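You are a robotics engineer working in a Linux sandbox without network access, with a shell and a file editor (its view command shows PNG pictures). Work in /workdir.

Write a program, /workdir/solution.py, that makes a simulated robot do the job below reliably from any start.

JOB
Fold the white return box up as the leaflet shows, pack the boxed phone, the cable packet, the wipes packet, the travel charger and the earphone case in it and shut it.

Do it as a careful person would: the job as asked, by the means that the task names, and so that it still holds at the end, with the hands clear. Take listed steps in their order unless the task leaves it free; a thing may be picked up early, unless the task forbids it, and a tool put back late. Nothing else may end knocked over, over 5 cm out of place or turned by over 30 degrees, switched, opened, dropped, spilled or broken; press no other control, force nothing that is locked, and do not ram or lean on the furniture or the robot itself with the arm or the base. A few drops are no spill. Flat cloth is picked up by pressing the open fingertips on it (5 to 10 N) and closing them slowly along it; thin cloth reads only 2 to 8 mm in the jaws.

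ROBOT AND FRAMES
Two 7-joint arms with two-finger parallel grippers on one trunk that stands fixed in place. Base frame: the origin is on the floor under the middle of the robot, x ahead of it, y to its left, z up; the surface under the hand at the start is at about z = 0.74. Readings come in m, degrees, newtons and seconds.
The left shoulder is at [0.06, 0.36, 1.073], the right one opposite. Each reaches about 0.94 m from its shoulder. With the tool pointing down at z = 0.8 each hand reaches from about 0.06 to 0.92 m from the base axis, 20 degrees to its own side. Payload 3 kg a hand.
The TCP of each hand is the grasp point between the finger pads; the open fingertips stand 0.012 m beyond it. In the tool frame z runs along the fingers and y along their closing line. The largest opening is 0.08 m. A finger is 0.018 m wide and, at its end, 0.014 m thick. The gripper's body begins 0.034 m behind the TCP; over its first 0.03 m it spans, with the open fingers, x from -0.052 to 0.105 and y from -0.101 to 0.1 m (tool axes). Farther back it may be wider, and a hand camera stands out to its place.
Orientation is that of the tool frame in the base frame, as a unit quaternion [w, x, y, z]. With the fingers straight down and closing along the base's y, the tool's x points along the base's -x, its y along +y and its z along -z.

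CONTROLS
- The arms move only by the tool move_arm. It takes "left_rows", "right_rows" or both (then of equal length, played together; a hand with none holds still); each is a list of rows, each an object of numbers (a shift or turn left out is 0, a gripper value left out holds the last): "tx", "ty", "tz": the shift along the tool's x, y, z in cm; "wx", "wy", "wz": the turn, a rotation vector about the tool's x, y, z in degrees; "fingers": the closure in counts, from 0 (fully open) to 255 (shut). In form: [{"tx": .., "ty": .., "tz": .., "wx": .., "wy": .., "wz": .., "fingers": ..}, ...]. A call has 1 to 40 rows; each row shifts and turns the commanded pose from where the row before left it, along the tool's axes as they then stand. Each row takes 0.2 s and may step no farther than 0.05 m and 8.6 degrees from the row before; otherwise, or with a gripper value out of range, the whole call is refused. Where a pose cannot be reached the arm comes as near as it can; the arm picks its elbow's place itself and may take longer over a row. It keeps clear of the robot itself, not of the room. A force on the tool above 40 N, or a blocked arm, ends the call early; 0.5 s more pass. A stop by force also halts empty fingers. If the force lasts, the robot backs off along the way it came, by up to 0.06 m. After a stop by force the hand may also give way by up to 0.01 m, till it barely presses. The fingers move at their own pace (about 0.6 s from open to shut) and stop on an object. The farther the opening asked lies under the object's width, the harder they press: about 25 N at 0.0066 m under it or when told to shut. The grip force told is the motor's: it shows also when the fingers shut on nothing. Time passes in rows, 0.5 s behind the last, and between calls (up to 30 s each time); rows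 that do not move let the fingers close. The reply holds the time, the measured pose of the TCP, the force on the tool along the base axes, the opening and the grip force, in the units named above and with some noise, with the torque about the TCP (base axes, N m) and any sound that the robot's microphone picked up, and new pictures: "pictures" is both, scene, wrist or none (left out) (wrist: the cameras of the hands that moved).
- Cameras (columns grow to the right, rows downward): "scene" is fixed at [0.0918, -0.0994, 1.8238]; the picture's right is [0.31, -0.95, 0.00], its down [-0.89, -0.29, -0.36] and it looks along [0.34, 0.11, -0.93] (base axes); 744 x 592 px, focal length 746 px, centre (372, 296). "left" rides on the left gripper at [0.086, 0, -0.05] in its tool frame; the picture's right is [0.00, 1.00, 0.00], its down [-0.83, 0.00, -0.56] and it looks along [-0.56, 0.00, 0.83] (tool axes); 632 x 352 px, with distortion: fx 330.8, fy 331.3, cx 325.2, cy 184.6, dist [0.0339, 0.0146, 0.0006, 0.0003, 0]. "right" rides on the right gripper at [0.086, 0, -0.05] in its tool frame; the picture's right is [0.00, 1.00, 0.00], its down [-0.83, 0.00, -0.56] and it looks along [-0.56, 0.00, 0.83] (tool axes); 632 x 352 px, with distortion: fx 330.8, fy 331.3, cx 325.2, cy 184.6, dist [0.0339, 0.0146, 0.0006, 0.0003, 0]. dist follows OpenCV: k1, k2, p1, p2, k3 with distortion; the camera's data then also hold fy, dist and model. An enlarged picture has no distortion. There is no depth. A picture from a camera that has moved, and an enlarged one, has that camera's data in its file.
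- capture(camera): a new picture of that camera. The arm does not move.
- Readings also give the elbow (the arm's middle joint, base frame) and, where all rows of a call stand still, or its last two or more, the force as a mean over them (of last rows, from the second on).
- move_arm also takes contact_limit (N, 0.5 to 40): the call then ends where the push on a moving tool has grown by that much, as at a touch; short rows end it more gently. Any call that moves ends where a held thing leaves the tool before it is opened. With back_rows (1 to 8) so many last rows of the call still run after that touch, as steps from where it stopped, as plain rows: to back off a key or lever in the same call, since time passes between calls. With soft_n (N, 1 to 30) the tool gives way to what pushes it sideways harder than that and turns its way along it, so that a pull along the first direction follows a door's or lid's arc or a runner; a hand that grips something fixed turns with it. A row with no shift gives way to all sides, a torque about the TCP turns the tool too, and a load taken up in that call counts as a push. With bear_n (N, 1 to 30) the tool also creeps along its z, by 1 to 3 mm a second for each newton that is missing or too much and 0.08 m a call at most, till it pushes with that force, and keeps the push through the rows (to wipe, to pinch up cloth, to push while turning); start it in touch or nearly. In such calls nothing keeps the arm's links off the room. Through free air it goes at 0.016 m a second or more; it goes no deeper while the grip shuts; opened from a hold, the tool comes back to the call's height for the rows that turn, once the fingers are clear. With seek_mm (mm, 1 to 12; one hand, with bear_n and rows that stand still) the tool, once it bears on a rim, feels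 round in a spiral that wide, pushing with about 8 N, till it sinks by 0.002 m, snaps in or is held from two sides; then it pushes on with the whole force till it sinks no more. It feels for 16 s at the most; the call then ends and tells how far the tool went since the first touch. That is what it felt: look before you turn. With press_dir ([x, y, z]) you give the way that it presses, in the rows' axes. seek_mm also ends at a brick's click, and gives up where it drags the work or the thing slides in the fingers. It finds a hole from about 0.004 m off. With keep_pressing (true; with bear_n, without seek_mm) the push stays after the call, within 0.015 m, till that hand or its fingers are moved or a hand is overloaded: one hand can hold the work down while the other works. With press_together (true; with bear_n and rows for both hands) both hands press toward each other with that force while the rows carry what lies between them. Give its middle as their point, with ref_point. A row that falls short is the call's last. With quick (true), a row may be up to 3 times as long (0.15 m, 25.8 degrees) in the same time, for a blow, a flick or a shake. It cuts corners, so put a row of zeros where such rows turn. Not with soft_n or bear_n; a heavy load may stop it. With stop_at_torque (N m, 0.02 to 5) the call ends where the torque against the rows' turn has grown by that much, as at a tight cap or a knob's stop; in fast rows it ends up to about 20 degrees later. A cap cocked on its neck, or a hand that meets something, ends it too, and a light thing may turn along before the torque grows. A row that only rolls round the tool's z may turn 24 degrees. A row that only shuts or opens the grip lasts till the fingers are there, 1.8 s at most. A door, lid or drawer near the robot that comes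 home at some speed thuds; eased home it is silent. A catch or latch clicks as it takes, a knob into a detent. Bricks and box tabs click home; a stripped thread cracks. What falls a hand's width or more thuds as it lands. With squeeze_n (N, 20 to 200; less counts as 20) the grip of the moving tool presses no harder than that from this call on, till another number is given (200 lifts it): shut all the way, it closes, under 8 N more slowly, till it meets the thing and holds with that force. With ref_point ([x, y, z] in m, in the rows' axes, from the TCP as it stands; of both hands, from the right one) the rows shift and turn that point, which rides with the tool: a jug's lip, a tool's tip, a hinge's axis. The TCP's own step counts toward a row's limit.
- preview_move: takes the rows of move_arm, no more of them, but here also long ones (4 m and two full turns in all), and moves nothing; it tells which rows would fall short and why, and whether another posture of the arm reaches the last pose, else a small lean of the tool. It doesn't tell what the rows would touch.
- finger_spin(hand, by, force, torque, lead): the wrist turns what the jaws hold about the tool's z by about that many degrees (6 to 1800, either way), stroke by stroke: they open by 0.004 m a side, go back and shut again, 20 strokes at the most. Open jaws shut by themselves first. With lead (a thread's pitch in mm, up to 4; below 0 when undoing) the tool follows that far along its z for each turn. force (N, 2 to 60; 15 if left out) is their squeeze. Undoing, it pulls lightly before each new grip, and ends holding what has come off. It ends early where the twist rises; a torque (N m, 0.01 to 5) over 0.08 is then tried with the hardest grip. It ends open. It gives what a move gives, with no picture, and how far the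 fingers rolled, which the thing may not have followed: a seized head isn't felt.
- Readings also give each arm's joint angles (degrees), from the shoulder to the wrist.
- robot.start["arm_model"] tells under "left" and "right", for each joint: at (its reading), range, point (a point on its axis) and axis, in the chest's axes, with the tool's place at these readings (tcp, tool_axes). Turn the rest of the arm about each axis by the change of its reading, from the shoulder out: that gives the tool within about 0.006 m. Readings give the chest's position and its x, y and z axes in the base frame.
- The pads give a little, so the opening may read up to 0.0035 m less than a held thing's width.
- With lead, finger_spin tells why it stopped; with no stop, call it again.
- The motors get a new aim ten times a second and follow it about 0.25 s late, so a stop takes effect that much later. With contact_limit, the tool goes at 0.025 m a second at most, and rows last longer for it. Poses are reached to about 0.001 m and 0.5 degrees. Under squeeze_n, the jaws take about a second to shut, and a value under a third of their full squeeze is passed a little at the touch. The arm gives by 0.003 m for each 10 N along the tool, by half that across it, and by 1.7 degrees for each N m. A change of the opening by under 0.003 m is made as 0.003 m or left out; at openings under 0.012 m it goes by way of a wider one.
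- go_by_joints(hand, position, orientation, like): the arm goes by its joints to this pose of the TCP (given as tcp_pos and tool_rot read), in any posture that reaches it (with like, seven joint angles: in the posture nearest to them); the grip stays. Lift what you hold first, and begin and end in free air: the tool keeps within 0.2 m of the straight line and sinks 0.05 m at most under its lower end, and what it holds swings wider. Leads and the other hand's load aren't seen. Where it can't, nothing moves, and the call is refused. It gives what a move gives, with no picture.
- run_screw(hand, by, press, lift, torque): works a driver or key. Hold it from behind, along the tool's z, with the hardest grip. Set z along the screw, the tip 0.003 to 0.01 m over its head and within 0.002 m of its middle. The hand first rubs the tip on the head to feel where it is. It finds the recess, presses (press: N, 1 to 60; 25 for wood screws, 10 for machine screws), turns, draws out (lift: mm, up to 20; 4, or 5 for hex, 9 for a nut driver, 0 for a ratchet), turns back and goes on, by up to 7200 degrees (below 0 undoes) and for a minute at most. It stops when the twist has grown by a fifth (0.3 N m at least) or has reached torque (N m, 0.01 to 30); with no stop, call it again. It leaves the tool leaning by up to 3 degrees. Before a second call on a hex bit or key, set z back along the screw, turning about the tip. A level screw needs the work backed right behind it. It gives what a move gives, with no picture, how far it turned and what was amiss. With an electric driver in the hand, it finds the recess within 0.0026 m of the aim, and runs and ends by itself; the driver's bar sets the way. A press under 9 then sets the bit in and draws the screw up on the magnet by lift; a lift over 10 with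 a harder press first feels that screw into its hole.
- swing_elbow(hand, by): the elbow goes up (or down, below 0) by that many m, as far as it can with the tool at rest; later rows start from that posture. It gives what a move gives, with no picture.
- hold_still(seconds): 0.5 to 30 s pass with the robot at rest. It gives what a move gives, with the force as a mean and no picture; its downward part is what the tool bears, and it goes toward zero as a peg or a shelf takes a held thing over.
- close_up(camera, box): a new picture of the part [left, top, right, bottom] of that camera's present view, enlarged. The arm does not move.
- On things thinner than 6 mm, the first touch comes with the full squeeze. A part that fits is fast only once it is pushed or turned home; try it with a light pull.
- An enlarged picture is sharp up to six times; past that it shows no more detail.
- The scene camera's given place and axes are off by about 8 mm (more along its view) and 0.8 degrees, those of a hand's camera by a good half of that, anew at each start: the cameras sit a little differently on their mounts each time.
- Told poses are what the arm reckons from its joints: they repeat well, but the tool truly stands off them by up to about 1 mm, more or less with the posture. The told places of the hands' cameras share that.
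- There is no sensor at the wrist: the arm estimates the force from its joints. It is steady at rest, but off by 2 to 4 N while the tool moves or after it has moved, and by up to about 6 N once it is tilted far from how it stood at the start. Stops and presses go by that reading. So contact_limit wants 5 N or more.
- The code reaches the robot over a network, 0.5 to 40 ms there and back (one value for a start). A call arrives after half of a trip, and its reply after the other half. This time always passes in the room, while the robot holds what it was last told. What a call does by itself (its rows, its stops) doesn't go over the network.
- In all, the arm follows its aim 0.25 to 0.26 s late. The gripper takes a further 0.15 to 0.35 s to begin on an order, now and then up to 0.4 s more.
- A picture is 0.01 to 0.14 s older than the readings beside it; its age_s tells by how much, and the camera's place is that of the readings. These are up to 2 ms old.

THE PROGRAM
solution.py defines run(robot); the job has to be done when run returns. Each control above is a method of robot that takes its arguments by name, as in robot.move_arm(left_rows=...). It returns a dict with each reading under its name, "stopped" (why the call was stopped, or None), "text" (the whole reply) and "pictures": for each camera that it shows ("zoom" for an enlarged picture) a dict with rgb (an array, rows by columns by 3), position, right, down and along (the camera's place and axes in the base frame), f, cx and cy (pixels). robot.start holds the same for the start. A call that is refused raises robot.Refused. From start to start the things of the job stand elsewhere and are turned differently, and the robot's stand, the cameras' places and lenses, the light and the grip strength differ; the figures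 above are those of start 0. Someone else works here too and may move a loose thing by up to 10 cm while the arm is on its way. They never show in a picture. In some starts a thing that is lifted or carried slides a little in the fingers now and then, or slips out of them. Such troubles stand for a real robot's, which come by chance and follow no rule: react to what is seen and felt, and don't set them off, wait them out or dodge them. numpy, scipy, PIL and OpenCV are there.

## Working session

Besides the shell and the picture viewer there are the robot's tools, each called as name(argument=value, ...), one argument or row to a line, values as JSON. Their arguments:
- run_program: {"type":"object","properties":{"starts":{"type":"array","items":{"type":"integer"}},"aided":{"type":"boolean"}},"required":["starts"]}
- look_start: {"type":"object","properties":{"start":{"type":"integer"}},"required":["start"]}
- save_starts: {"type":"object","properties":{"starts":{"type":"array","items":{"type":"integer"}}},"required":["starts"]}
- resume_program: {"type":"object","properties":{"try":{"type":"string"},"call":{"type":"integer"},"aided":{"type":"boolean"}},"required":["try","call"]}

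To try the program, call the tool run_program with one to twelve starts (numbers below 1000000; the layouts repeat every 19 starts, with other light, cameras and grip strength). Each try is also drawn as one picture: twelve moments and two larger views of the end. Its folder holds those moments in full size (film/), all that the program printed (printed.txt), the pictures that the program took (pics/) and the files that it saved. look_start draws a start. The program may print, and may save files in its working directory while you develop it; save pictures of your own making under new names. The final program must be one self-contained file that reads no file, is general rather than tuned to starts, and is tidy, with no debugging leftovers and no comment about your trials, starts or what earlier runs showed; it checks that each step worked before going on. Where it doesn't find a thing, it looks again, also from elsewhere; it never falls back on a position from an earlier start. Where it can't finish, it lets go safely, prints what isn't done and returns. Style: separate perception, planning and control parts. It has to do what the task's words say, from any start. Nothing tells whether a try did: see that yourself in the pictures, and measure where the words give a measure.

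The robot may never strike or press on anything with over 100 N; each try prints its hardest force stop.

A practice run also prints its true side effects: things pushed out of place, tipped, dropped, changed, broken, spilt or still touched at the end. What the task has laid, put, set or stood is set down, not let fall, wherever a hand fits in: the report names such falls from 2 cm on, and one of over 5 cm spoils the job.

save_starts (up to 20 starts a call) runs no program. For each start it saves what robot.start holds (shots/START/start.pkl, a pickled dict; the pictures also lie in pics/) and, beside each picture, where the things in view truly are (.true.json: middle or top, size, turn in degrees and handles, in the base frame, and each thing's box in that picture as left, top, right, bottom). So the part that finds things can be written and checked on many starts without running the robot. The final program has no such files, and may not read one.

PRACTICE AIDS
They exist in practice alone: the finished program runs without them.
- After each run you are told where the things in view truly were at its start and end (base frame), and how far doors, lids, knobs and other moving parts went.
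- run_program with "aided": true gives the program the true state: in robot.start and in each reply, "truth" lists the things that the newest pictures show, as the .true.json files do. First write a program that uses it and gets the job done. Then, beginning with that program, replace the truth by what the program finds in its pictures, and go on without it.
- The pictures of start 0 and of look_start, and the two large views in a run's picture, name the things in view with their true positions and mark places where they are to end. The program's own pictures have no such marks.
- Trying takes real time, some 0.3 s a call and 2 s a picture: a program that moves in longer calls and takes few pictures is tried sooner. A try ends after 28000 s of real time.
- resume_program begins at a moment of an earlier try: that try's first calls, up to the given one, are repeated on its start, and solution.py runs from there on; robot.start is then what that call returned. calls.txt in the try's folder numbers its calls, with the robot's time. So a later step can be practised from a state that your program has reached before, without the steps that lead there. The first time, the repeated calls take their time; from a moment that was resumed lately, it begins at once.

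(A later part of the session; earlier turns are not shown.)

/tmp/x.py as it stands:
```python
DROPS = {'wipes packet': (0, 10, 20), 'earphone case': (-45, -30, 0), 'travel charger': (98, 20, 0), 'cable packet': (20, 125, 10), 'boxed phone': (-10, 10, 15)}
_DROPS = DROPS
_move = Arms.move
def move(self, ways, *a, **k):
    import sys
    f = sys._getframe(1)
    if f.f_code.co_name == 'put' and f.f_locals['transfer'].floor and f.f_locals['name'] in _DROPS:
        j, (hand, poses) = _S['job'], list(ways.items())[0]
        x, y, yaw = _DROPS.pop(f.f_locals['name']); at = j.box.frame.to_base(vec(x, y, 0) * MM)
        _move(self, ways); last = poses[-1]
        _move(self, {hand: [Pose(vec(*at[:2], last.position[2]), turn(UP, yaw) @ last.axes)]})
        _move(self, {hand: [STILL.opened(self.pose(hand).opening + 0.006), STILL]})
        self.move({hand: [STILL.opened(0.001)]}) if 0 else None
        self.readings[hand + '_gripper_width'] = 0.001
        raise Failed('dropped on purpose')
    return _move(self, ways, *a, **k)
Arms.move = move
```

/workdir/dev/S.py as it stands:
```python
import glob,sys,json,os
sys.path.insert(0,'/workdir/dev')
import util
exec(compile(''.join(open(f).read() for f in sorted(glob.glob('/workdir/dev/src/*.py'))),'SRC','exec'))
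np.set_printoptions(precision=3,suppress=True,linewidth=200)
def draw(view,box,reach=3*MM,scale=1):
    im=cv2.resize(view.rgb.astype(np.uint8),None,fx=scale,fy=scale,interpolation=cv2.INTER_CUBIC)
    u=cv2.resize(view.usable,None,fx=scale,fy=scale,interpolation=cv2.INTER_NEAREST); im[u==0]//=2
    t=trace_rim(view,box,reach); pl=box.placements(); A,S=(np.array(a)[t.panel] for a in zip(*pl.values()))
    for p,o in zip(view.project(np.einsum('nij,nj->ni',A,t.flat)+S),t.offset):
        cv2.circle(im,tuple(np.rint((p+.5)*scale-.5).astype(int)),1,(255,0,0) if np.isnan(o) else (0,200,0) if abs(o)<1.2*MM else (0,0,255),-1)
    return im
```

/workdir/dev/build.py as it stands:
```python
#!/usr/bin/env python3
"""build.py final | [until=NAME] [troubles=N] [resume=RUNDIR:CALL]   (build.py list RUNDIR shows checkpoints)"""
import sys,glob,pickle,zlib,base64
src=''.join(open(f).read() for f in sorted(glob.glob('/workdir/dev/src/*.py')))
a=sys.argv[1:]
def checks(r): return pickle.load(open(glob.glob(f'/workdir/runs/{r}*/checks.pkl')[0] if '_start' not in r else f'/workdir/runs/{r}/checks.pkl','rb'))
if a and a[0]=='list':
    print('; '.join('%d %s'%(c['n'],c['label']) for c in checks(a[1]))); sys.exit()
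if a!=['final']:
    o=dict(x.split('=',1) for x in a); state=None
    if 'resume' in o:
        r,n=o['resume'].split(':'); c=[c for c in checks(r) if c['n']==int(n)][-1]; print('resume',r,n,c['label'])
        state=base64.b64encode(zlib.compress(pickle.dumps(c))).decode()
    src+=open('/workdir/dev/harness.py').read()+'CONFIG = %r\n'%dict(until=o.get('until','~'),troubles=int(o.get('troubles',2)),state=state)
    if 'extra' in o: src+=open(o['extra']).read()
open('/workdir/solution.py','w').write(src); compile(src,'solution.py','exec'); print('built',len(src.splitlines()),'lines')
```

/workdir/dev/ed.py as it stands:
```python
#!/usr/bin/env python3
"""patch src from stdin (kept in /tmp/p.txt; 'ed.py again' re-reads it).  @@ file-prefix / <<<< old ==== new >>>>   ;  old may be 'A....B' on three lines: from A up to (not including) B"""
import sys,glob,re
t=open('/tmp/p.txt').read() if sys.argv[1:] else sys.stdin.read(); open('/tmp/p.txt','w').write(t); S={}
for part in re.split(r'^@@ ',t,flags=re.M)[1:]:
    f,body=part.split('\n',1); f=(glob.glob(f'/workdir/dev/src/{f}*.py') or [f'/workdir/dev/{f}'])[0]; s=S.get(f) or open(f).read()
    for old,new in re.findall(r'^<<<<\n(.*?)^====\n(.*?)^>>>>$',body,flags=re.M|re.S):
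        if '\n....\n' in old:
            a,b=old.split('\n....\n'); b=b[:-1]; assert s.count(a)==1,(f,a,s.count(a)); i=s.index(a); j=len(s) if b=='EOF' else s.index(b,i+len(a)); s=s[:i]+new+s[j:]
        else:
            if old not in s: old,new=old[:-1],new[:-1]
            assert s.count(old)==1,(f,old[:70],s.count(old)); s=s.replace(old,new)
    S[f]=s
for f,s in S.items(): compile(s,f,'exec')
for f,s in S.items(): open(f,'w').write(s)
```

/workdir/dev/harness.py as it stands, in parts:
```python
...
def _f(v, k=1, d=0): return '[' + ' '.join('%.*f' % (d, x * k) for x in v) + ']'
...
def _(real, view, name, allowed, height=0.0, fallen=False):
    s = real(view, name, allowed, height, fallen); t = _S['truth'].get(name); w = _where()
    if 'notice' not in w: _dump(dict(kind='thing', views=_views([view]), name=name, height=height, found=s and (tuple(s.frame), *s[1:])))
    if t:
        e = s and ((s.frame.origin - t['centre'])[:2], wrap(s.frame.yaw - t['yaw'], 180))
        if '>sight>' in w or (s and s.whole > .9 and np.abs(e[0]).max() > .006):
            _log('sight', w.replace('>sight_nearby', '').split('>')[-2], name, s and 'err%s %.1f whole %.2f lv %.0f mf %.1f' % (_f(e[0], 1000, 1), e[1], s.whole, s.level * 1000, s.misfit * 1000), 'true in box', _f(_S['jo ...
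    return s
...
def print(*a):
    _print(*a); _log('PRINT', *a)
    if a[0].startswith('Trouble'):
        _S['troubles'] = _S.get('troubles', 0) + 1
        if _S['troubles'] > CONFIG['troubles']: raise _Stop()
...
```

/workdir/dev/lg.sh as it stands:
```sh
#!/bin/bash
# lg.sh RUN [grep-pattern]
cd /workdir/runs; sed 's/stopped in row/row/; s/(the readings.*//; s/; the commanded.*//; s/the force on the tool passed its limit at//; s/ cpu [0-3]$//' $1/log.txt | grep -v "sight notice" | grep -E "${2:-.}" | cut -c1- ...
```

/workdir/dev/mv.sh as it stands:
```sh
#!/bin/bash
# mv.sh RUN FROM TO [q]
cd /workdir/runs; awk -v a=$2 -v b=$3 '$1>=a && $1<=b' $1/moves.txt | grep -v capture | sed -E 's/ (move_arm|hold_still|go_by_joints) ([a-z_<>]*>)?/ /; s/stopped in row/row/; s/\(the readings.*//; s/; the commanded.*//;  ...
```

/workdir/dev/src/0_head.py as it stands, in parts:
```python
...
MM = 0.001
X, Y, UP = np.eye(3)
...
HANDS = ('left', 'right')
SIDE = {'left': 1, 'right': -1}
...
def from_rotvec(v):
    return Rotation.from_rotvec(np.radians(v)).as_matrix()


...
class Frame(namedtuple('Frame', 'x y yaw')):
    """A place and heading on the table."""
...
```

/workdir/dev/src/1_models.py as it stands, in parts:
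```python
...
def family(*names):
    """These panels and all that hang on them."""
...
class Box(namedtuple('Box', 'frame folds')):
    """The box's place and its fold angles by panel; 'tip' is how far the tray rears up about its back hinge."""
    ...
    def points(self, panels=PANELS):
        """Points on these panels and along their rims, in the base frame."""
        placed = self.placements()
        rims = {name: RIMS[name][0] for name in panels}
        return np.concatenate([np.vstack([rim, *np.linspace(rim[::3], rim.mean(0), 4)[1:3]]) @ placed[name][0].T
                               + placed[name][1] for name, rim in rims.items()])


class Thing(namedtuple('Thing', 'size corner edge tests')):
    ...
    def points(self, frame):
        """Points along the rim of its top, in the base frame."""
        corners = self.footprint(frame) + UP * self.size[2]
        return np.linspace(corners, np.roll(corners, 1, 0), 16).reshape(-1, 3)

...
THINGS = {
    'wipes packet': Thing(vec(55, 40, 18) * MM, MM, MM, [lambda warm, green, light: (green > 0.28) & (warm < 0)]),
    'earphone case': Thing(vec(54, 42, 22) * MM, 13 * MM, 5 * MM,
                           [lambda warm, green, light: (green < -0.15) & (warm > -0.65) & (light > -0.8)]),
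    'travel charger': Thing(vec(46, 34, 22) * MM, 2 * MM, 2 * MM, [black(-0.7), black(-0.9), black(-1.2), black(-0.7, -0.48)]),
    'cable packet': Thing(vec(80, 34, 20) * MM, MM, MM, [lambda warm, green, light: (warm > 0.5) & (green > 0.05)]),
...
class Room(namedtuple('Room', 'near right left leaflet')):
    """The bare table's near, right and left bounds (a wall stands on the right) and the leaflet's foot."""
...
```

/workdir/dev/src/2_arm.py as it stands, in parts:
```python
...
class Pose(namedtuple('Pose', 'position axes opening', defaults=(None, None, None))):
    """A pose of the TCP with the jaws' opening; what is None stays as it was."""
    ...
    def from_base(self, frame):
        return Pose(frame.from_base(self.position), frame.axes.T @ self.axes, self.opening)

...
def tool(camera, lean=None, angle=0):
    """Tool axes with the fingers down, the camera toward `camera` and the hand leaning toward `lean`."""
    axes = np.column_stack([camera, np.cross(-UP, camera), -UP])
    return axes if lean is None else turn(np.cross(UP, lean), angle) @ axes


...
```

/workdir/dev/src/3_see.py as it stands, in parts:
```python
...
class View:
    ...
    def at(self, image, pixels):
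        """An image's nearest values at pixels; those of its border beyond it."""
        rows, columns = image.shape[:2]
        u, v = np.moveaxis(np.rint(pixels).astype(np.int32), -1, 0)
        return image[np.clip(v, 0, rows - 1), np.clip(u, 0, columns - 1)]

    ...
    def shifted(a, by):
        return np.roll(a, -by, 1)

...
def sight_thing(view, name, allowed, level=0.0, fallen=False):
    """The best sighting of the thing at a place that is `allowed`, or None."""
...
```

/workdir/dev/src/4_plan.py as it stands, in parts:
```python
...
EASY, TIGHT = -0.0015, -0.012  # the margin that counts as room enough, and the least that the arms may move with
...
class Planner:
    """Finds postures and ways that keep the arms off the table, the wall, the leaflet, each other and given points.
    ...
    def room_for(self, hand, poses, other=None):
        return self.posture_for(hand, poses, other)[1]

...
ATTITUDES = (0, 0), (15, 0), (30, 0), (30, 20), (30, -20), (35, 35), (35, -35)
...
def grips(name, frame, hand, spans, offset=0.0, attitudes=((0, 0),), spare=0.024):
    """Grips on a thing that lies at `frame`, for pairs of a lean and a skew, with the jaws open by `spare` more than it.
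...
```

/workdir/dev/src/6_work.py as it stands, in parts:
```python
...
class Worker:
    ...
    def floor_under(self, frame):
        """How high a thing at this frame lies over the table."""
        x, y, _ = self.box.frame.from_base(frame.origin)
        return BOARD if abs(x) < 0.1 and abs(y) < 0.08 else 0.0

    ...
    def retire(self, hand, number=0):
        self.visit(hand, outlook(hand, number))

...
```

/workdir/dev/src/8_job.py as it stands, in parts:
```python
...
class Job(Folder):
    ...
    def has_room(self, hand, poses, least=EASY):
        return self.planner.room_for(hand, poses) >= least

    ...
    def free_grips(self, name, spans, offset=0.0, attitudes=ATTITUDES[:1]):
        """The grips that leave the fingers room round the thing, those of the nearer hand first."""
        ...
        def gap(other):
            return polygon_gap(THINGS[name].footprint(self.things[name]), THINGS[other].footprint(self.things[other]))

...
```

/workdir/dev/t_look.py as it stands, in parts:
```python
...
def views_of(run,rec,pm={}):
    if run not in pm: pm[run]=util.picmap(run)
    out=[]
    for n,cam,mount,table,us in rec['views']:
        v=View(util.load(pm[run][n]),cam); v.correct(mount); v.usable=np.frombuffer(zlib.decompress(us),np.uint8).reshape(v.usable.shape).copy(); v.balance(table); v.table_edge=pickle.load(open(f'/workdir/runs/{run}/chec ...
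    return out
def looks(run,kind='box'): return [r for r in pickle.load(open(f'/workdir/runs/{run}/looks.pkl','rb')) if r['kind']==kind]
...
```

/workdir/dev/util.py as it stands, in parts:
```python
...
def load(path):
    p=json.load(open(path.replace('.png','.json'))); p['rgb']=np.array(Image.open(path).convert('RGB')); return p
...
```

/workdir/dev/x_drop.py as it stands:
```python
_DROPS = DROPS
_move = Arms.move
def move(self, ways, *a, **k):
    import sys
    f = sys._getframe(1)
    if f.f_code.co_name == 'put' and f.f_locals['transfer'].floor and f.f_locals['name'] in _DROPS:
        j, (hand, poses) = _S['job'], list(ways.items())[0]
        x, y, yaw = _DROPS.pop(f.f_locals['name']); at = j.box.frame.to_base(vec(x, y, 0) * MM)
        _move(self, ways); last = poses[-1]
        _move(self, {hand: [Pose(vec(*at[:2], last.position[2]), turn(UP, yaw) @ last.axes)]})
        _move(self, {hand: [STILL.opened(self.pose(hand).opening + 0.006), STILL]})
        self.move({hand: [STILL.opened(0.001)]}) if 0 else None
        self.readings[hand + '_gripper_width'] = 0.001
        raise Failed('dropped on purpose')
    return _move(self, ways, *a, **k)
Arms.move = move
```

```bash
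cd /workdir/dev; python3 ed.py <<'END'
@@ 4
<<<<
# Where a thing goes: the jaws close over its length (0) or width (1), along the box's x or y, `offset` from its middle.
====
# Where a thing goes: the jaws close over its length (0) or width (1), along the box's x or y, off its middle by a share.
>>>>
<<<<
1, Y, -10 * MM),
====
1, Y, -0.125),
>>>>
<<<<
class Grip(namedtuple('Grip', 'hand pose width widest')):
    """How a hand holds a thing: its pose in the thing's frame, and the least and greatest width between the jaws."""
====
class Grip(namedtuple('Grip', 'hand pose width widest tilt', defaults=[np.eye(3)])):
    """How a hand holds a thing: its pose in the thing's frame, and the least and greatest width between the jaws.

    To take a thing that does not lie level, the hand may share its `tilt`.
    """
>>>>
<<<<
            pose = Pose(across * offset, tool(
====
            pose = Pose(across * offset * size[1 - span], tool(
>>>>
@@ 6
<<<<
        self.fallen = {}  # the things that have left the fingers unasked, with the levels at which they lie
====
        self.fallen = {}  # the things that have left the fingers unasked, with their levels and tilts
>>>>
<<<<
        return self.fallen.get(name, self.floor_under(self.things[name]))
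====
        return self.fallen[name][0] if name in self.fallen else self.floor_under(self.things[name])
>>>>
<<<<
            self.fallen[name] = seen.level
====
            self.fallen[name] = seen.level, seen.tilt
>>>>
@@ 8
<<<<
    def carry_way(self, name, transfer, least):
====
    def grasp(self, name, grip):
        """The pose that takes a thing where it lies."""
        frame, level = self.things[name], self.level(name)
        pose, middle = grip.at(frame, level), frame.origin + UP * (level + THINGS[name].size[2] / 2)
        return Pose(middle + grip.tilt @ (pose.position - middle), grip.tilt @ pose.axes, pose.opening)

    def carry_way(self, name, transfer, least):
>>>>
<<<<
        grip, source, obstacles = transfer.grip, self.things[name], self.obstacles(name)
        start, end = grip.at(source, self.level(name)), grip.at(transfer.target, transfer.floor)
====
        grip, obstacles = transfer.grip, self.obstacles(name)
        start, end = self.grasp(name, grip), grip.at(transfer.target, transfer.floor)
>>>>
<<<<
        frame, obstacles = self.things[name], self.obstacles(name)
....
    def into_box(
====
        frame, obstacles, spares, tilts = self.things[name], self.obstacles(name), [0.024], [np.eye(3)]
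        if name in self.fallen:
            tilt = self.fallen[name][1]
            spares, tilts = [0.024, 0.014, 0.007], [from_rotvec(tilt)] * (8 < np.linalg.norm(tilt) < 40) + tilts
        hands = sorted(HANDS, key=lambda hand: -SIDE[hand] * frame.y)[:1 if abs(frame.y) > 0.3 else 2]
        for hand, spare, tilt in itertools.product(hands, spares, tilts):
            for grip in grips(name, frame, hand, spans, offset, attitudes, spare):
                pose = self.grasp(name, grip._replace(tilt=tilt))
                if min(pose.shifted(UP * z).gap(obstacles) for z in (0, 0.03, 0.06)) > 0.5 * MM:
                    yield grip._replace(tilt=tilt)

>>>>
<<<<
        choices = [grip for grip in self.free_grips(name, (1, 0), attitudes=ATTITUDES)
                   if self.has_room(grip.hand, [grip.at(frame, self.level(name))], TIGHT / 2)]
====
        offsets = (0, 0.15, -0.15, 0.28, -0.28) if name in self.fallen else (0,)
        choices = (grip for offset in offsets for grip in self.free_grips(name, (1, 0), offset, ATTITUDES)
                   if self.has_room(grip.hand, [self.grasp(name, grip)], TIGHT / 2))
        choices = itertools.islice(choices, 40)
>>>>
<<<<
        start = grip.at(source, self.level(name))
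        self.retire(
====
        start = self.grasp(name, grip)
        self.retire(
>>>>
<<<<
        hand, pose = grip.hand, grip.at(self.things[name], self.level(name))
====
        hand, pose = grip.hand, self.grasp(name, grip)
>>>>
<<<<
        self.fallen[name] = self.floor_under(self.things[name])
====
        self.fallen[name] = self.floor_under(self.things[name]), np.zeros(3)
>>>>
END
grep -n "def at\|\.at(" src/8_job.py | head -30; cat fake.py | head -120
```

```text
73:        pose, middle = grip.at(frame, level), frame.origin + UP * (level + THINGS[name].size[2] / 2)
79:        start, end = self.grasp(name, grip), grip.at(transfer.target, transfer.floor)
110:            return any(self.has_room(hand, [grip.at(place)]) for grip in grips(name, place, hand, [SLOTS[name].span]))
134:        self.travel(grip.hand, [start.shifted(UP * HOVER), start, *path, grip.at(transfer.target, transfer.floor)])
190:        hand, end = grip.hand, grip.at(place, self.floor_under(place)).opened(None)
#!/usr/bin/env python3
"""kinematic dry run of src/*: fake.py START..."""
import sys,pickle,traceback,time
from S import *
import S as G
def caller(name):
    f=sys._getframe()
    while f:
        if f.f_code.co_name==name: return f.f_locals
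        f=f.f_back
def where():
    return '>'.join(f'{f.name}' for f in traceback.extract_stack() if f.filename=='SRC' and f.name not in('go','run','move','attempt','call','<lambda>','insist','fold_until'))
def room_of(st):
    f=f'/workdir/shots/room_{st%19}.pkl'
    if os.path.exists(f): r=pickle.load(open(f,'rb')); return Room(*r[:3],Frame(*r[3]))
    V=[View(util.load(f'/workdir/shots/{st}/pics/000_{c}.png'),c,None if c=='scene' else .08) for c in('scene','left','right')]
    for v in V: v.balance(table_colour([v]))
    if st==1: return Room(.33,-.68,.454,Frame(.8,-.05,0))
    r=real_find_room(V[:1]); g=ground_grid(r.near+.03,r.near+.55,-.95,0,.004); px=V[0].project(g)
    b=cv2.morphologyEx((V[0].at(V[0].brown*V[0].usable,px)).astype(np.uint8),cv2.MORPH_OPEN,np.ones((5,5),np.uint8))
    n,l,stt,_=cv2.connectedComponentsWithStats(b); b=(b>0)&(stt[l,4]>300); ys=g[0,:,1]
    return r._replace(right=r.left-1.108)
real_find_room=find_room; RP=Planner.posture_for; RT=Planner.trip
class Fake:
    class Refused(Exception): pass
    def __init__(s,st):
        S0=pickle.load(open(f'/workdir/shots/{st}/start.pkl','rb')); s.T=util.truth(st); s.room=room_of(st); s.st=st
        s.P={h:Posture(h,S0[h+'_joint angles']) for h in HANDS}
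        s.cmd={h:Pose(vec(*S0[h+'_tcp_pos']),np.diag([-1.,1,-1]),.08) for h in HANDS}; s.t=0; s.n=0; s.pics=0; s.start=s.reply(); s.said=set(); s.job=None
    def reply(s):
        r={'t':s.t,'stopped':None,'text':'','pictures':{h:None for h in HANDS}}
        for h in HANDS:
            p=s.cmd[h]; pos=p.position.copy(); pos[2]+=max(0,TABLE_Z-p.tip_corners()[:,2].min())
            r.update({h+'_tcp_pos':pos,h+'_tool_rot':np.roll(Rotation.from_matrix(p.axes).as_quat(),1),h+'_ft_force':[0,0,0],h+'_gripper_width':p.opening,h+'_joint angles':s.P[h].joints})
        return r
    def check(s,bad,hands):
        def note(k,v,lim):
            if v<lim: bad[k]=min(bad.get(k,9),round(float(v),3))
        B={h:s.P[h].balls() for h in HANDS}
        g=np.linalg.norm(B['left'][:,None]-B['right'],axis=2)-BALL_RADII[:,None]-BALL_RADII; both=np.outer(BALL_LINKS==6,BALL_LINKS==6)
        note('hands',g[both].min(),.008); note('arms',g[~both].min(),.02)
        for h in hands:
            note(h+' play',s.P[h].play(),4); note(h+' wall',(B[h][:,1]-BALL_RADII).min()-s.room.right,.002); note(h+' leaflet',(s.room.leaflet_gap(B[h])-BALL_RADII).min(),0)
            note(h+' table',(B[h][:,2]-BALL_RADII).min()-TABLE_Z,.004)
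            j=s.job
            if s.pts is not None and 'tuck' not in s.w: note(h+' arm-box',(np.linalg.norm(s.pts[::3,None]-B[h][BALL_LINKS<6],axis=2)-BALL_RADII[BALL_LINKS<6]).min(),.008)
            if j and j.things:
                me=(caller('move_thing') or {}).get('name')
                for n,f in j.things.items():
                    if n!=me: note(h+' '+n,s.cmd[h].gap(THINGS[n].points(f)+UP*j.floor_under(f)),.002)
                w=s.w
                if 'travel' in w or 'move_thing' in w: 
                    g=s.cmd[h].gap(s.pts)
                    if g<-.001 and 'rise' not in w: p=min(s.pts,key=lambda p:s.cmd[h].gap(p[None])); bad[h+' box']=(round(g*1000,1),(j.box.frame.from_base(p)*1000).round(),((p-s.cmd[h].position)@s.cmd[h].axes*1000).round())
    def move_arm(s,left_rows=None,right_rows=None,**k):
        s.w=where(); s.pts=s.job.box.points() if s.job.box else None; s.n+=1; bad={}; rows={h:v for h,v in(('left',left_rows),('right',right_rows)) if v}
        assert len(set(map(len,rows.values())))==1 and all(len(v)<=40 for v in rows.values())
        for i in range(max(map(len,rows.values()))):
            dt=.2
            for h,v in rows.items():
                r=v[i]; p=s.cmd[h]; g=lambda *k:np.array([r.get(x,0) for x in k]); t,w=g('tx','ty','tz')/100,g('wx','wy','wz')
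                assert np.linalg.norm(t)<=.05 and np.linalg.norm(w)<=8.6,(t,w,where())
                o=.08*(1-r['fingers']/255) if 'fingers' in r else p.opening
                if caller('take') and o==0: o=caller('take')['grip'].width
                s.cmd[h]=Pose(p.position+p.axes@t,p.axes@from_rotvec(w),o)
                if 'contact_limit' in k: dt=max(dt,np.linalg.norm(t)/.025)
                P=s.P[h].toward(s.cmd[h])
                if P is None: bad[h+' no ik']=s.cmd[h].position.round(3)
                else: s.P[h]=P
            s.check(bad,rows); s.t+=dt
        s.t+=.5; s.say(bad); return s.reply()
    def say(s,bad):
        if bad: print('  ',s.n,where(),bad)
        if os.environ.get('Q') and s.n in range(*eval(os.environ['Q'])): print('     ',s.n,where()[-30:],*[(s.P[h].joints.round(),np.linalg.svd(s.P[h].jacobian())[1][-1].round(3)) for h in HANDS])
    def go_by_joints(s,hand,position,orientation,like):
        s.w=where(); s.pts=s.job.box.points() if s.job.box else None; s.n+=1; bad={}; q0=s.P[hand].joints; dev=0
        for f in np.linspace(0,1,8):
            s.P[hand]=P=Posture(hand,q0+(np.array(like)-q0)*f); s.cmd[hand]=P.pose(s.cmd[hand].opening); s.check(bad,[hand])
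        dev_end=np.linalg.norm(s.cmd[hand].position-position); s.cmd[hand]=Pose(np.array(position),Rotation.from_quat(np.roll(orientation,-1)).as_matrix(),s.cmd[hand].opening)
        assert dev_end<.002,dev_end
        s.t+=2; s.say(bad); return s.reply()
    def capture(s,**k): s.n+=1; s.pics+=1; return s.reply()
    def hold_still(s,seconds): s.n+=1; s.t+=seconds; return dict(s.reply(),text='click click' if seconds==1 else '')
def why(pl,P,h,poses,other,twist=0):
    best=(9,)
    rows=interpolate(h,poses[0],poses,.02)
    for i,row in enumerate(rows):
        P=P.toward(row)
        if not P: return 'no ik',i,len(rows)
        b=P.balls(); g=np.linalg.norm(b[:,None]-other.balls(),axis=2)-BALL_RADII[:,None]-BALL_RADII-np.where(np.outer(BALL_LINKS==6,BALL_LINKS==6),.01,.024)
        k=np.unravel_index(g.argmin(),g.shape); lim=np.minimum(P.joints-JOINT_RANGES[:,0],JOINT_RANGES[:,1]-P.joints)
        for v,n in((g.min(),'arm%d/%d'%(k[0]//6,k[1]//6)),((b[:,1]-BALL_RADII).min()-pl.room.right-.008,'wall'),((pl.room.leaflet_gap(b)-BALL_RADII).min(),'leaflet'),((P.play()-8)*.0015,'q%d'%(lim.argmin()+1)),((P.ease()-.06)*.1,'ease')):
            best=min(best,(v,n,i,len(rows),int(P.twist)))
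    return best[1:]
def dry(st):
    f=Fake(st); T=f.T; B=T['white return box']
    Eyes.view=lambda s,h:s.arms.picture(h); Eyes.learn_colours=lambda s,v:None
    Eyes.find_blank=lambda s,v:Box(Frame(*B['centre'][:2],B['yaw']),{}); Eyes.calibrate=lambda s,v,b:(print('   cal views',len(v)) if len(v)<9 else 0,b)[1]
    G.find_room=lambda v:f.room
    G.locate_box=lambda v,b,r=():b; G.board_share=lambda *a:1; G.lies_at=lambda *a:True
    class NoView:
        def hide_box(s,*a): pass
    Eyes.view=lambda s,h:(s.arms.picture(h),NoView())[1]
    G.sight_thing=lambda v,n,a,h=0,fallen=0:Sighting(f.job.things.get(n) or Frame(*T[n]['centre'][:2],T[n]['yaw']),h,0,1)
    def felt(s,h):
        p=caller('press')
        if p: return vec(0,0,27 if 'before' in p else 0)
        p=caller('action')
        return p['edge'].out*(17.5 if 'before' in p else 0) if p and 'edge' in p else vec(0,0,0)
    Worker.felt=felt
    for n in THINGS:
        if n not in T: T[n]=[t for a in(st+19,st+38) if os.path.exists(f'/workdir/shots/{a}') for k,t in util.truth(a).items() if k==n][0] if 0 else {'centre':[.42,.3,0],'yaw':0}
    job=f.job=Job(f); t0=time.time(); print('START',st,np.round(f.room[:3],3),np.round(f.room.leaflet,2),'box',np.round(B['centre'][:2],2),B['yaw'],'work',np.round(work_frame(f.room,Frame(*B['centre'][:2],B['yaw'])),3))
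    def posture_for(s,h,*a,**k):
        r=RP(s,h,*a,**k)
        if r[1]<-.004 and sys._getframe(1).f_code.co_name=='travel': print('   tight %.0f'%(r[1]*1000),h,where()[-60:],why(s,r[0],h,*a) if r[0] else '')
        return r
    def trip(s,*a):
        r=RT(s,*a)
        if r[1]<-.002: print('   tight trip %.0f'%(r[1]*1000),a[0].hand,len(r[0]),where()[-60:])
```

```bash
cd /workdir/dev; python3 ed.py <<'END'
@@ 8
<<<<
        grip, obstacles = transfer.grip, self.obstacles(name)
        start, end = self.grasp(name, grip),
====
        grip, obstacles = transfer.grip, self.obstacles(name) + UP * 0.02 * (name in self.fallen)
        start, end = self.grasp(name, grip),
>>>>
@@ fake.py
<<<<
T[n]['yaw']),h,0,1)
====
T[n]['yaw']),h,np.zeros(3),0,1)
>>>>
END
sed -i "s/found=s and (tuple(s.frame), \*s\[1:\])/found=s and (tuple(s.frame), *s[1:])/" harness.py
python3 - <<'END'
s=open('/workdir/dev/harness.py').read()
s=s.replace("'err%s %.1f whole %.2f lv %.0f mf %.1f' % (_f(e[0], 1000, 1), e[1], s.whole, s.level * 1000, s.misfit * 1000)","'err%s %.1f wh %.2f lv %.0f mf %.1f%s' % (_f(e[0], 1000, 1), e[1], s.whole, s.level * 1000, s.misfit * 1000, ' tilt %.0f/%s' % (np.linalg.norm(s.tilt), t['tilt']) if s.tilt.any() or t['tilt'] else '')")
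open('/workdir/dev/harness.py','w').write(s)
END
(echo "DROPS = {'wipes packet':(10,170,20),'earphone case':(-30,-20,30),'travel charger':(78,-45,10),'cable packet':(33,90,16),'boxed phone':(-10,20,12)}"; cat x_drop.py) > /tmp/x.py; python3 build.py resume=054_start3:452 extra=/tmp/x.py troubles=14; time python3 fake.py 3 | tail -5
```

```text
resume 054_start3 452 STEP pack the wipes packet
built 2400 lines
   park cable packet left [  0.44   0.12 137.  ] -> [  0.6    0.31 137.  ] lean 0
   park wipes packet right [ 0.67 -0.5  50.  ] -> [ 0.66 -0.38 50.  ] lean 30
   423 pack>action>move_thing>travel>swing {'right play': 2.878}
   424 pack>action>move_thing>travel>swing {'right play': 2.878}
   end t=774 calls=553 pics=102 cpu=22
real	0m22.905s
user	0m22.820s
sys	0m0.069s
```

resume_program(
  try="054_start3",
  call=452,
  aided=true,
)

```text
start 3: the program ran to its end; ended at 706 s after 43 calls; force stops 0; side effects: none; picture: runs/061_start3/film.png
truly, at the start (base frame, m): white return box middle [0.659, 0.028, 0.741], turned -175.0 degrees; boxed phone middle [0.47, 0.34, 0.748], turned 66.0 degrees; white return box inside top [0.659, 0.027, 0.743], turned -175.0 degrees; cable packet middle [0.443, 0.12, 0.75], turned 137.0 degrees; wipes packet middle [0.667, -0.501, 0.749], turned 50.0 degrees; travel charger middle [0.496, -0.298, 0.751], turned -125.0 degrees; earphone case middle [0.484, -0.466, 0.751], turned -98.0 degrees; white return box wall top middle [0.647, 0.166, 0.741], turned to -0.0 degrees (shut 90.0, open 0.0); white return box inner wall middle [0.645, 0.195, 0.741], turned to -0.0 degrees (shut 90.0, open 0.0); white return box front wall middle [0.65, 0.136, 0.741], turned to -0.0 degrees (shut 90.0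, open 0.0); white return box right front ear middle [0.522, 0.125, 0.741], turned to -0.0 degrees (shut 90.0, open 0.0); white return box left front ear middle [0.777, 0.146, 0.741], turned to -0.0 degrees (shut 90.0, open 0.0); white return box right side middle [0.531, 0.018, 0.741], turned to 0.0 degrees (shut 90.0, open 0.0); white return box left side middle [0.786, 0.039, 0.741], turned to 0.0 degrees (shut 90.0, open 0.0); white return box right lid wing middle [0.559, -0.195, 0.741], turned to 0.0 degrees (shut 90.0, open 0.0); white return box back wall middle [0.668, -0.079, 0.741], turned to -0.0 degrees (shut 90.0, open 0.0)
truly, at the end (base frame, m): white return box middle [0.584, 0.013, 0.772], turned -179.0 degrees; boxed phone middle [0.47, 0.34, 0.748], turned 66.0 degrees; white return box inside top [0.584, 0.011, 0.772], turned -179.0 degrees; cable packet middle [0.585, 0.312, 0.75], turned 136.0 degrees; wipes packet middle [0.577, -0.153, 0.756], turned -65.0 degrees; travel charger middle [0.451, -0.346, 0.751], turned -123.0 degrees; earphone case middle [0.484, -0.466, 0.751], turned -98.0 degrees; white return box lid flap middle [0.589, -0.277, 0.776], turned to 58.3 degrees (shut 90.0, open 0.0); white return box right lid wing middle [0.49, -0.195, 0.769], turned to 88.3 degrees (shut 90.0, open 0.0); white return box wall top middle [0.583, 0.067, 0.85], turned to 86.7 degrees (shut 90.0, open 0.0); white return box front wall middle [0.583, 0.08, 0.827], turned to 89.5 degrees (shut 90.0, open 0.0); white return box inner wall middle [0.583, 0.073, 0.825], turned to 92.6 degrees (shut 90.0, open 0.0); white return box lid middle [0.587, -0.192, 0.749], turned to 5.4 degrees (shut 90.0, open 0.0)
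truly, parts that move: white return box wall top turns from 90 (shut) to 0 (open) degrees: -0 at the start, -0 to 86.7 on the way, 86.7 at the end; white return box inner wall turns from 90 (shut) to 0 (open) degrees: -0 at the start, -0 to 92.6 on the way, 92.6 at the end; white return box front wall turns from 90 (shut) to 0 (open) degrees: -0 at the start, -0 to 89.5 on the way, 89.5 at the end; white return box right front ear turns from 90 (shut) to 0 (open) degrees: -0 at the start, -0 to -0 on the way, -0 at the end; white return box left front ear turns from 90 (shut) to 0 (open) degrees: -0 at the start, -0 to -0 on the way, -0 at the end; white return box right side turns from 90 (shut) to 0 (open) degrees: 0 at the start, 0 to 89 on the way, 89 at the end; white return box left side turns from 90 (shut) to 0 (open) degrees: 0 at the start, 0 to 89 on the way, 89 at the end; white return box right lid wing turns from 90 (shut) to 0 (open) degrees: 0 at the start, 0 to 88.3 on the way, 88.3 at the end
Trouble packing the wipes packet: dropped on purpose.
```

```bash
cd /workdir/dev; ./lg.sh 061_start3 '' 220 | tail -30; ./mv.sh 061_start3 480 500
```

```text
    _S['step'] = i; _check('STEP ' + name); _log('==', name); step()
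                                                              ~~~~^^
  File "solution.py", line 2237, in <lambda>
    *(('pack the ' + name, lambda name=name: self.pack(name)) for name in THINGS),
                                             ~~~~~~~~~^^^^^^
  File "solution.py", line 2151, in pack
    self.insist('packing the %s' % name, action, lambda: inside() and name not in self.fallen, 8)
    ~~~~~~~~~~~^^^^^^^^^^^^^^^^^^^^^^^^^^^^^^^^^^^^^^^^^^^^^^^^^^^^^^^^^^^^^^^^^^^^^^^^^^^^^^^^^^
  File "solution.py", line 2317, in <lambda>
    new = lambda *a, **k: fn(real, *a, **k)
                          ~~^^^^^^^^^^^^^^^
  File "solution.py", line 2354, in _
    return real(s, what, act, *a, **k)
  File "solution.py", line 1488, in insist
    action()
    ~~~~~~^^
  File "solution.py", line 2353, in act
    _check(what); action()
                  ~~~~~~^^
  File "solution.py", line 2142, in action
    if not self.move_thing(name, self.into_box(name)):
                                 ~~~~~~~~~~~~~^^^^^^
  File "solution.py", line 2027, in into_box
    for k in (1, -1) for grip in self.free_grips(name, [slot.span], k * slot.offset)]
                                 ~~~~~~~~~~~~~~~^^^^^^^^^^^^^^^^^^^^^^^^^^^^^^^^^^^^
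  File "solution.py", line 2014, in free_grips
    spares, tilts = [0.024, 0.014, 0.007], [from_rotvec(tilt)] * (8 < np.linalg.norm(tilt) < 40) + tilts
                                           ~~~~~~~~~~~~~~~~~~~~^~~~~~~~~~~~~~~~~~~~~~~~~~~~~~~~~
TypeError: can't multiply sequence by non-int of type 'numpy.bool'
495 t706 end cpu 6 side+ 89 side- 89 front 90 top 87 inner 93 back 22 lid 5 flap 58 wing+ 88 wing- 86 ear++ 90 ear+- 90 ear-+ 90 ear-- 90
480 t686.2 take r [-70.0 411.5 43.1] F[-0 0 -1] w63.9
481 t687.6 take r [-69.7 411.4 19.9] F[-0 -1 -2] w63.9
482 t689.3 take r [-69.7 411.4 20.4] F[-2 0 -2] w38.4
483 t690.3 wait l [127.1 -314.3 409.3] F[0 3 1] w79.6 | r [-69.7 411.4 20.4] F[-2 0 -2] w38.4
484 t696.0 put r [-20.1 -36.7 87.4] F[0 -1 -2] w38.4
485 t697.7 put r [9.8 170.5 87.3] F[-1 -1 -2] w38.4
486 t699.0 put r [9.5 170.7 87.4] F[-0 -1 -1] w44.5
487 t700.3 find_fallen r [9.3 171.5 139.8] F[-1 0 -1] w79.9
489 t701.5 rise r [8.7 172.4 204.8] F[0 -0 -2] w79.9
490 t703.1 swing r [57.4 253.5 307.5] F[-1 -1 -2] w79.9
491 t704.8 swing r [139.9 346.6 409.6] F[-1 -1 -1] w79.9
494 t705.6 let_go l [127.1 -314.1 409.3] F[2 1 -0] w79.6
495 t706.4 let_go r [139.7 346.3 409.5] F[-1 -1 -1] w79.9
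```

```bash
cd /workdir/dev; python3 ed.py <<'END'
@@ 8
<<<<
            tilt = self.fallen[name][1]
....
        hands = sorted(HANDS
====
            spares += [0.014, 0.007]
            if 8 < np.linalg.norm(self.fallen[name][1]) < 40:
                tilts.insert(0, from_rotvec(self.fallen[name][1]))
>>>>
<<<<
frame.origin + UP * (level + THINGS[name].size[2]))
====
frame.origin + UP * (level + 0.05))
>>>>
END
cat > /tmp/t.py <<'END'
import sys; sys.path.insert(0,'/workdir/dev'); sys.argv=sys.argv[:1]
from t_look import *
run='061_start3'
for r in looks(run,'thing'):
    if r['n']>487:
        v=views_of(run,r)[0]; t=r['truth'][r['name']]
        if r['n']==488: v.usable[2:280,2:-2]=1
        s=sight_thing(v,r['name'],lambda p:np.linalg.norm(p-t['centre'])<.12 and p[0]>v.table_edge-.0,r['height'],True)
        if s: print(r['n'],r['name'],((s.frame.origin-t['centre'])[:2]*1000).round(1),'z %.1f/%.1f'%((s.level+THINGS[r['name']].size[2]/2)*1000,(t['centre'][2]-.74)*1000),s.tilt.round(0),'mf %.2f'%(s.misfit*1000),t['tilt'])
        else: print(r['n'],None)
END
python3 /tmp/t.py;  python3 build.py resume=054_start3:452 extra=/tmp/x.py troubles=14
```

```text
488 wipes packet [-0.5 -2.1] z 15.7/17.0 [-7. -1.  0.] mf 0.14 6
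493 None
493 wipes packet [3.2 4.2] z 9.0/16.0 [0. 0. 0.] mf 0.78 5
resume 054_start3 452 STEP pack the wipes packet
built 2401 lines
```

resume_program(
  try="054_start3",
  call=452,
  aided=true,
)

```text
start 3: the program ran to its end; ended at 741 s after 55 calls; force stops 0; side effects: rb wipes was dropped, not set down; wipes packet was let fall 6 cm into its place; picture: runs/062_start3/film.png
truly, at the start (base frame, m): white return box middle [0.659, 0.028, 0.741], turned -175.0 degrees; boxed phone middle [0.47, 0.34, 0.748], turned 66.0 degrees; white return box inside top [0.659, 0.027, 0.743], turned -175.0 degrees; cable packet middle [0.443, 0.12, 0.75], turned 137.0 degrees; wipes packet middle [0.667, -0.501, 0.749], turned 50.0 degrees; travel charger middle [0.496, -0.298, 0.751], turned -125.0 degrees; earphone case middle [0.484, -0.466, 0.751], turned -98.0 degrees; white return box wall top middle [0.647, 0.166, 0.741], turned to -0.0 degrees (shut 90.0, open 0.0); white return box inner wall middle [0.645, 0.195, 0.741], turned to -0.0 degrees (shut 90.0, open 0.0); white return box front wall middle [0.65, 0.136, 0.741], turned to -0.0 degrees (shut 90.0, open 0.0); white return box right front ear middle [0.522, 0.125, 0.741], turned to -0.0 degrees (shut 90.0, open 0.0); white return box left front ear middle [0.777, 0.146, 0.741], turned to -0.0 degrees (shut 90.0, open 0.0); white return box right side middle [0.531, 0.018, 0.741], turned to 0.0 degrees (shut 90.0, open 0.0); white return box left side middle [0.786, 0.039, 0.741], turned to 0.0 degrees (shut 90.0, open 0.0); white return box right lid wing middle [0.559, -0.195, 0.741], turned to 0.0 degrees (shut 90.0, open 0.0); white return box back wall middle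 [0.668, -0.079, 0.741], turned to -0.0 degrees (shut 90.0, open 0.0)
truly, at the end (base frame, m): white return box middle [0.584, 0.013, 0.772], turned -179.0 degrees; boxed phone middle [0.47, 0.34, 0.748], turned 66.0 degrees; white return box inside top [0.584, 0.011, 0.772], turned -179.0 degrees; cable packet middle [0.585, 0.312, 0.75], turned 136.0 degrees; wipes packet middle [0.577, -0.155, 0.756], turned -67.0 degrees; travel charger middle [0.451, -0.346, 0.751], turned -123.0 degrees; earphone case middle [0.484, -0.466, 0.751], turned -98.0 degrees; white return box lid flap middle [0.589, -0.278, 0.776], turned to 58.4 degrees (shut 90.0, open 0.0); white return box right lid wing middle [0.49, -0.195, 0.769], turned to 88.3 degrees (shut 90.0, open 0.0); white return box wall top middle [0.583, 0.066, 0.85], turned to 86.7 degrees (shut 90.0, open 0.0); white return box front wall middle [0.583, 0.079, 0.827], turned to 89.5 degrees (shut 90.0, open 0.0); white return box inner wall middle [0.583, 0.072, 0.825], turned to 92.6 degrees (shut 90.0, open 0.0); white return box lid middle [0.587, -0.192, 0.749], turned to 5.4 degrees (shut 90.0, open 0.0)
truly, parts that move: white return box wall top turns from 90 (shut) to 0 (open) degrees: -0 at the start, -0 to 86.7 on the way, 86.7 at the end; white return box inner wall turns from 90 (shut) to 0 (open) degrees: -0 at the start, -0 to 92.6 on the way, 92.6 at the end; white return box front wall turns from 90 (shut) to 0 (open) degrees: -0 at the start, -0 to 89.5 on the way, 89.5 at the end; white return box right front ear turns from 90 (shut) to 0 (open) degrees: -0 at the start, -0 to -0 on the way, -0 at the end; white return box left front ear turns from 90 (shut) to 0 (open) degrees: -0 at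 the start, -0 to -0 on the way, -0 at the end; white return box right side turns from 90 (shut) to 0 (open) degrees: 0 at the start, 0 to 89 on the way, 89 at the end; white return box left side turns from 90 (shut) to 0 (open) degrees: 0 at the start, 0 to 89 on the way, 89 at the end; white return box right lid wing turns from 90 (shut) to 0 (open) degrees: 0 at the start, 0 to 88.3 on the way, 88.3 at the end
Trouble packing the wipes packet: dropped on purpose.
Trouble packing the wipes packet: there is no way to move the wipes packet.
Trouble packing the wipes packet: there is no way to move the wipes packet.
Trouble packing the wipes packet: there is no way to move the wipes packet.
Trouble packing the wipes packet: there is no way to move the wipes packet.
Trouble packing the wipes packet: there is no way to move the wipes packet.
Trouble packing the wipes packet: there is no way to move the wipes packet.
Stopped: no success in packing the wipes packet. Not done: pack the wipes packet; pack the earphone case; pack the travel charger; pack the cable packet; pack the boxed phone; shut the box.
```

```bash
cd /workdir/dev; ./lg.sh 062_start3 '' 220 | tail -14 | head -8; cat > /tmp/t.py <<'END'
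import sys,pickle; sys.path.insert(0,'/workdir/dev'); sys.argv=sys.argv[:1]
from S import *
c=pickle.load(open('/workdir/runs/062_start3/checks.pkl','rb'))[-1]
print(c['box'],c['fallen'],c['things']['wipes packet'])
class R: 
    start={h+k:v for h in HANDS for k,v in (('_tool_rot',[0,0,1,0]),('_tcp_pos',[0,0,0]),('_gripper_width',.08))}
j=Job(R); j.room=Room(*c['room'][:3],Frame(*c['room'][3])); j.box=Box(Frame(*c['box'][0]),c['box'][1]); j.things={k:Frame(*v) for k,v in c['things'].items()}; j.fallen=c['fallen']
j.planner=Planner(j.room,j.box.points(family('lid'))[::4])
n='wipes packet'; ob=j.obstacles(n)
for g in grips(n,j.things[n],'right',(1,0)):
    p=j.grasp(n,g); k=min(ob,key=lambda q:p.gap(q[None])); print(p.gap(ob),j.box.frame.from_base(k),j.box.frame.from_base(p.position), j.planner.room_for('right',[p]))
END
python3 /tmp/t.py
```

```text
467 t671 put wipes packet right [0.67 -0.50 50.07] -> [0.66 -0.39 51.05] lean 30
473 t677 sight put wipes packet err[-0.5 -2.4] 0.6 wh 1.00 lv 0 mf 0.2 true in box [-68.6 410.5 9.0] 49.9
479 t686 sight move_thing wipes packet err[1.1 -0.6] 0.6 wh 1.00 lv 0 mf 0.2 true in box [-68.6 410.5 9.0] 49.9
483 t691 put wipes packet right [0.66 -0.39 51.63] -> [0.60 0.06 271.13] lean 0
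488 t701 sight find_fallen wipes packet err[-0.5 -2.5] -0.3 wh 1.00 lv 7 mf 0.1 tilt 4/5 true in box [9.7 172.9 16.0] -68.1
488 t701 PRINT Trouble packing the wipes packet: dropped on purpose.
491 t704 PRINT Trouble packing the wipes packet: there is no way to move the wipes packet.
493 t709 PRINT Trouble packing the wipes packet: there is no way to move the wipes packet.
((np.float64(0.5832542031005633), np.float64(0.018062412913159145), np.float64(181.13241986274184)), {('side', 1): 89, ('side', -1): 89, ('ear', -1, -1): np.float64(89.5432191254873), ('ear', -1, 1): np.float64(90.10311441342526), ('ear', 1, -1): np.float64(85.9936291192864), ('ear', 1, 1): np.float64(90.48328950625344), 'inner': 93, 'top': 87, 'front': 90, 'flap': np.float64(58.0), 'back': np.float64(24.496980142641316), 'lid': 8, 'tip': 0, ('wing', 1): np.float64(88.02434470826869), ('wing', -1): np.float64(85.93575654247726)}) {'wipes packet': (np.float64(0.006890808325260107), array([-4.184, -0.256,  0.   ]))} (np.float64(0.5764910821295113), np.float64(-0.1574807050805885), np.float64(112.6750271191974))
-0.01199455086337825 [0.098 0.195 0.108] [0.01  0.175 0.028] -0.02196554523305867
-0.01199455086337825 [0.098 0.195 0.108] [0.01  0.175 0.028] -0.021965545233059488
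-0.015607604602472153 [-0.01   0.259  0.106] [0.01  0.175 0.028] -0.024
-0.015607604602472153 [-0.01   0.259  0.106] [0.01  0.175 0.028] -0.024
```

```bash
cd /workdir/dev; (echo "DROPS = {'wipes packet':(-108,-20,20),'earphone case':(-35,-25,30),'travel charger':(72,-45,10),'cable packet':(33,90,16),'boxed phone':(-10,20,12)}"; cat x_drop.py) > /tmp/x.py; python3 build.py resume=054_start3:452 extra=/tmp/x.py troubles=14
```

```text
resume 054_start3 452 STEP pack the wipes packet
built 2401 lines
```

resume_program(
  try="054_start3",
  call=452,
  aided=true,
)

```text
start 3: the program ran to its end; ended at 906 s after 161 calls; force stops 0; side effects: rb charger was dropped, not set down; travel charger was let fall 6 cm into its place; picture: runs/063_start3/film.png
truly, at the start (base frame, m): white return box middle [0.659, 0.028, 0.741], turned -175.0 degrees; boxed phone middle [0.47, 0.34, 0.748], turned 66.0 degrees; white return box inside top [0.659, 0.027, 0.743], turned -175.0 degrees; cable packet middle [0.443, 0.12, 0.75], turned 137.0 degrees; wipes packet middle [0.667, -0.501, 0.749], turned 50.0 degrees; travel charger middle [0.496, -0.298, 0.751], turned -125.0 degrees; earphone case middle [0.484, -0.466, 0.751], turned -98.0 degrees; white return box wall top middle [0.647, 0.166, 0.741], turned to -0.0 degrees (shut 90.0, open 0.0); white return box inner wall middle [0.645, 0.195, 0.741], turned to -0.0 degrees (shut 90.0, open 0.0); white return box front wall middle [0.65, 0.136, 0.741], turned to -0.0 degrees (shut 90.0, open 0.0); white return box right front ear middle [0.522, 0.125, 0.741], turned to -0.0 degrees (shut 90.0, open 0.0); white return box left front ear middle [0.777, 0.146, 0.741], turned to -0.0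 degrees (shut 90.0, open 0.0); white return box right side middle [0.531, 0.018, 0.741], turned to 0.0 degrees (shut 90.0, open 0.0); white return box left side middle [0.786, 0.039, 0.741], turned to 0.0 degrees (shut 90.0, open 0.0); white return box right lid wing middle [0.559, -0.195, 0.741], turned to 0.0 degrees (shut 90.0, open 0.0); white return box back wall middle [0.668, -0.079, 0.741], turned to -0.0 degrees (shut 90.0, open 0.0)
truly, at the end (base frame, m): white return box middle [0.583, 0.019, 0.741], turned -179.0 degrees; boxed phone middle [0.47, 0.34, 0.748], turned 66.0 degrees; white return box inside top [0.583, 0.017, 0.743], turned -179.0 degrees; cable packet middle [0.585, 0.312, 0.75], turned 136.0 degrees; wipes packet middle [0.602, 0.056, 0.752], turned 91.0 degrees; travel charger middle [0.512, 0.064, 0.754], turned 101.0 degrees; earphone case middle [0.65, 0.036, 0.754], turned -89.0 degrees; white return box lid flap middle [0.589, -0.246, 0.859], turned to 58.5 degrees (shut 90.0, open 0.0); white return box right lid wing middle [0.49, -0.174, 0.819], turned to 88.3 degrees (shut 90.0, open 0.0); white return box lid middle [0.587, -0.179, 0.8], turned to 7.0 degrees (shut 90.0, open 0.0); white return box left lid wing middle [0.686, -0.17, 0.819], turned to 86.5 degrees (shut 90.0, open 0.0); white return box wall top middle [0.582, 0.097, 0.795], turned to 86.7 degrees (shut 90.0, open 0.0)
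truly, parts that move: white return box wall top turns from 90 (shut) to 0 (open) degrees: -0 at the start, -0 to 86.7 on the way, 86.7 at the end; white return box inner wall turns from 90 (shut) to 0 (open) degrees: -0 at the start, -0 to 92.6 on the way, 92.6 at the end; white return box front wall turns from 90 (shut) to 0 (open) degrees: -0 at the start, -0 to 89.5 on the way, 89.5 at the end; white return box right front ear turns from 90 (shut) to 0 (open) degrees: -0 at the start, -0 to -0 on the way, -0 at the end; white return box left front ear turns from 90 (shut) to 0 (open) degrees: -0 at the start, -0 to 89.6 on the way, 89.6 at the end; white return box right side turns from 90 (shut) to 0 (open) degrees: 0 at the start, 0 to 89 on the way, 89 at the end; white return box left side turns from 90 (shut) to 0 (open) degrees: 0 at the start, 0 to 89 on the way, 89 at the end; white return box right lid wing turns from 90 (shut) to 0 (open) degrees: 0 at the start, 0 to 88.3 on the way, 88.3 at the end
Trouble packing the wipes packet: dropped on purpose.
Trouble packing the earphone case: dropped on purpose.
Trouble packing the travel charger: dropped on purpose.
Trouble packing the travel charger: there is no way to move the travel charger.
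Trouble packing the travel charger: there is no way to move the travel charger.
Trouble packing the travel charger: there is no way to move the travel charger.
Trouble packing the travel charger: there is no way to move the travel charger.
Trouble packing the travel charger: there is no way to move the travel charger.
Trouble packing the travel charger: there is no way to move the travel charger.
Trouble packing the travel charger: there is no way to move the travel charger.
Stopped: no success in packing the travel charger. Not done: pack the travel charger; pack the cable packet; pack the boxed phone; shut the box.
```

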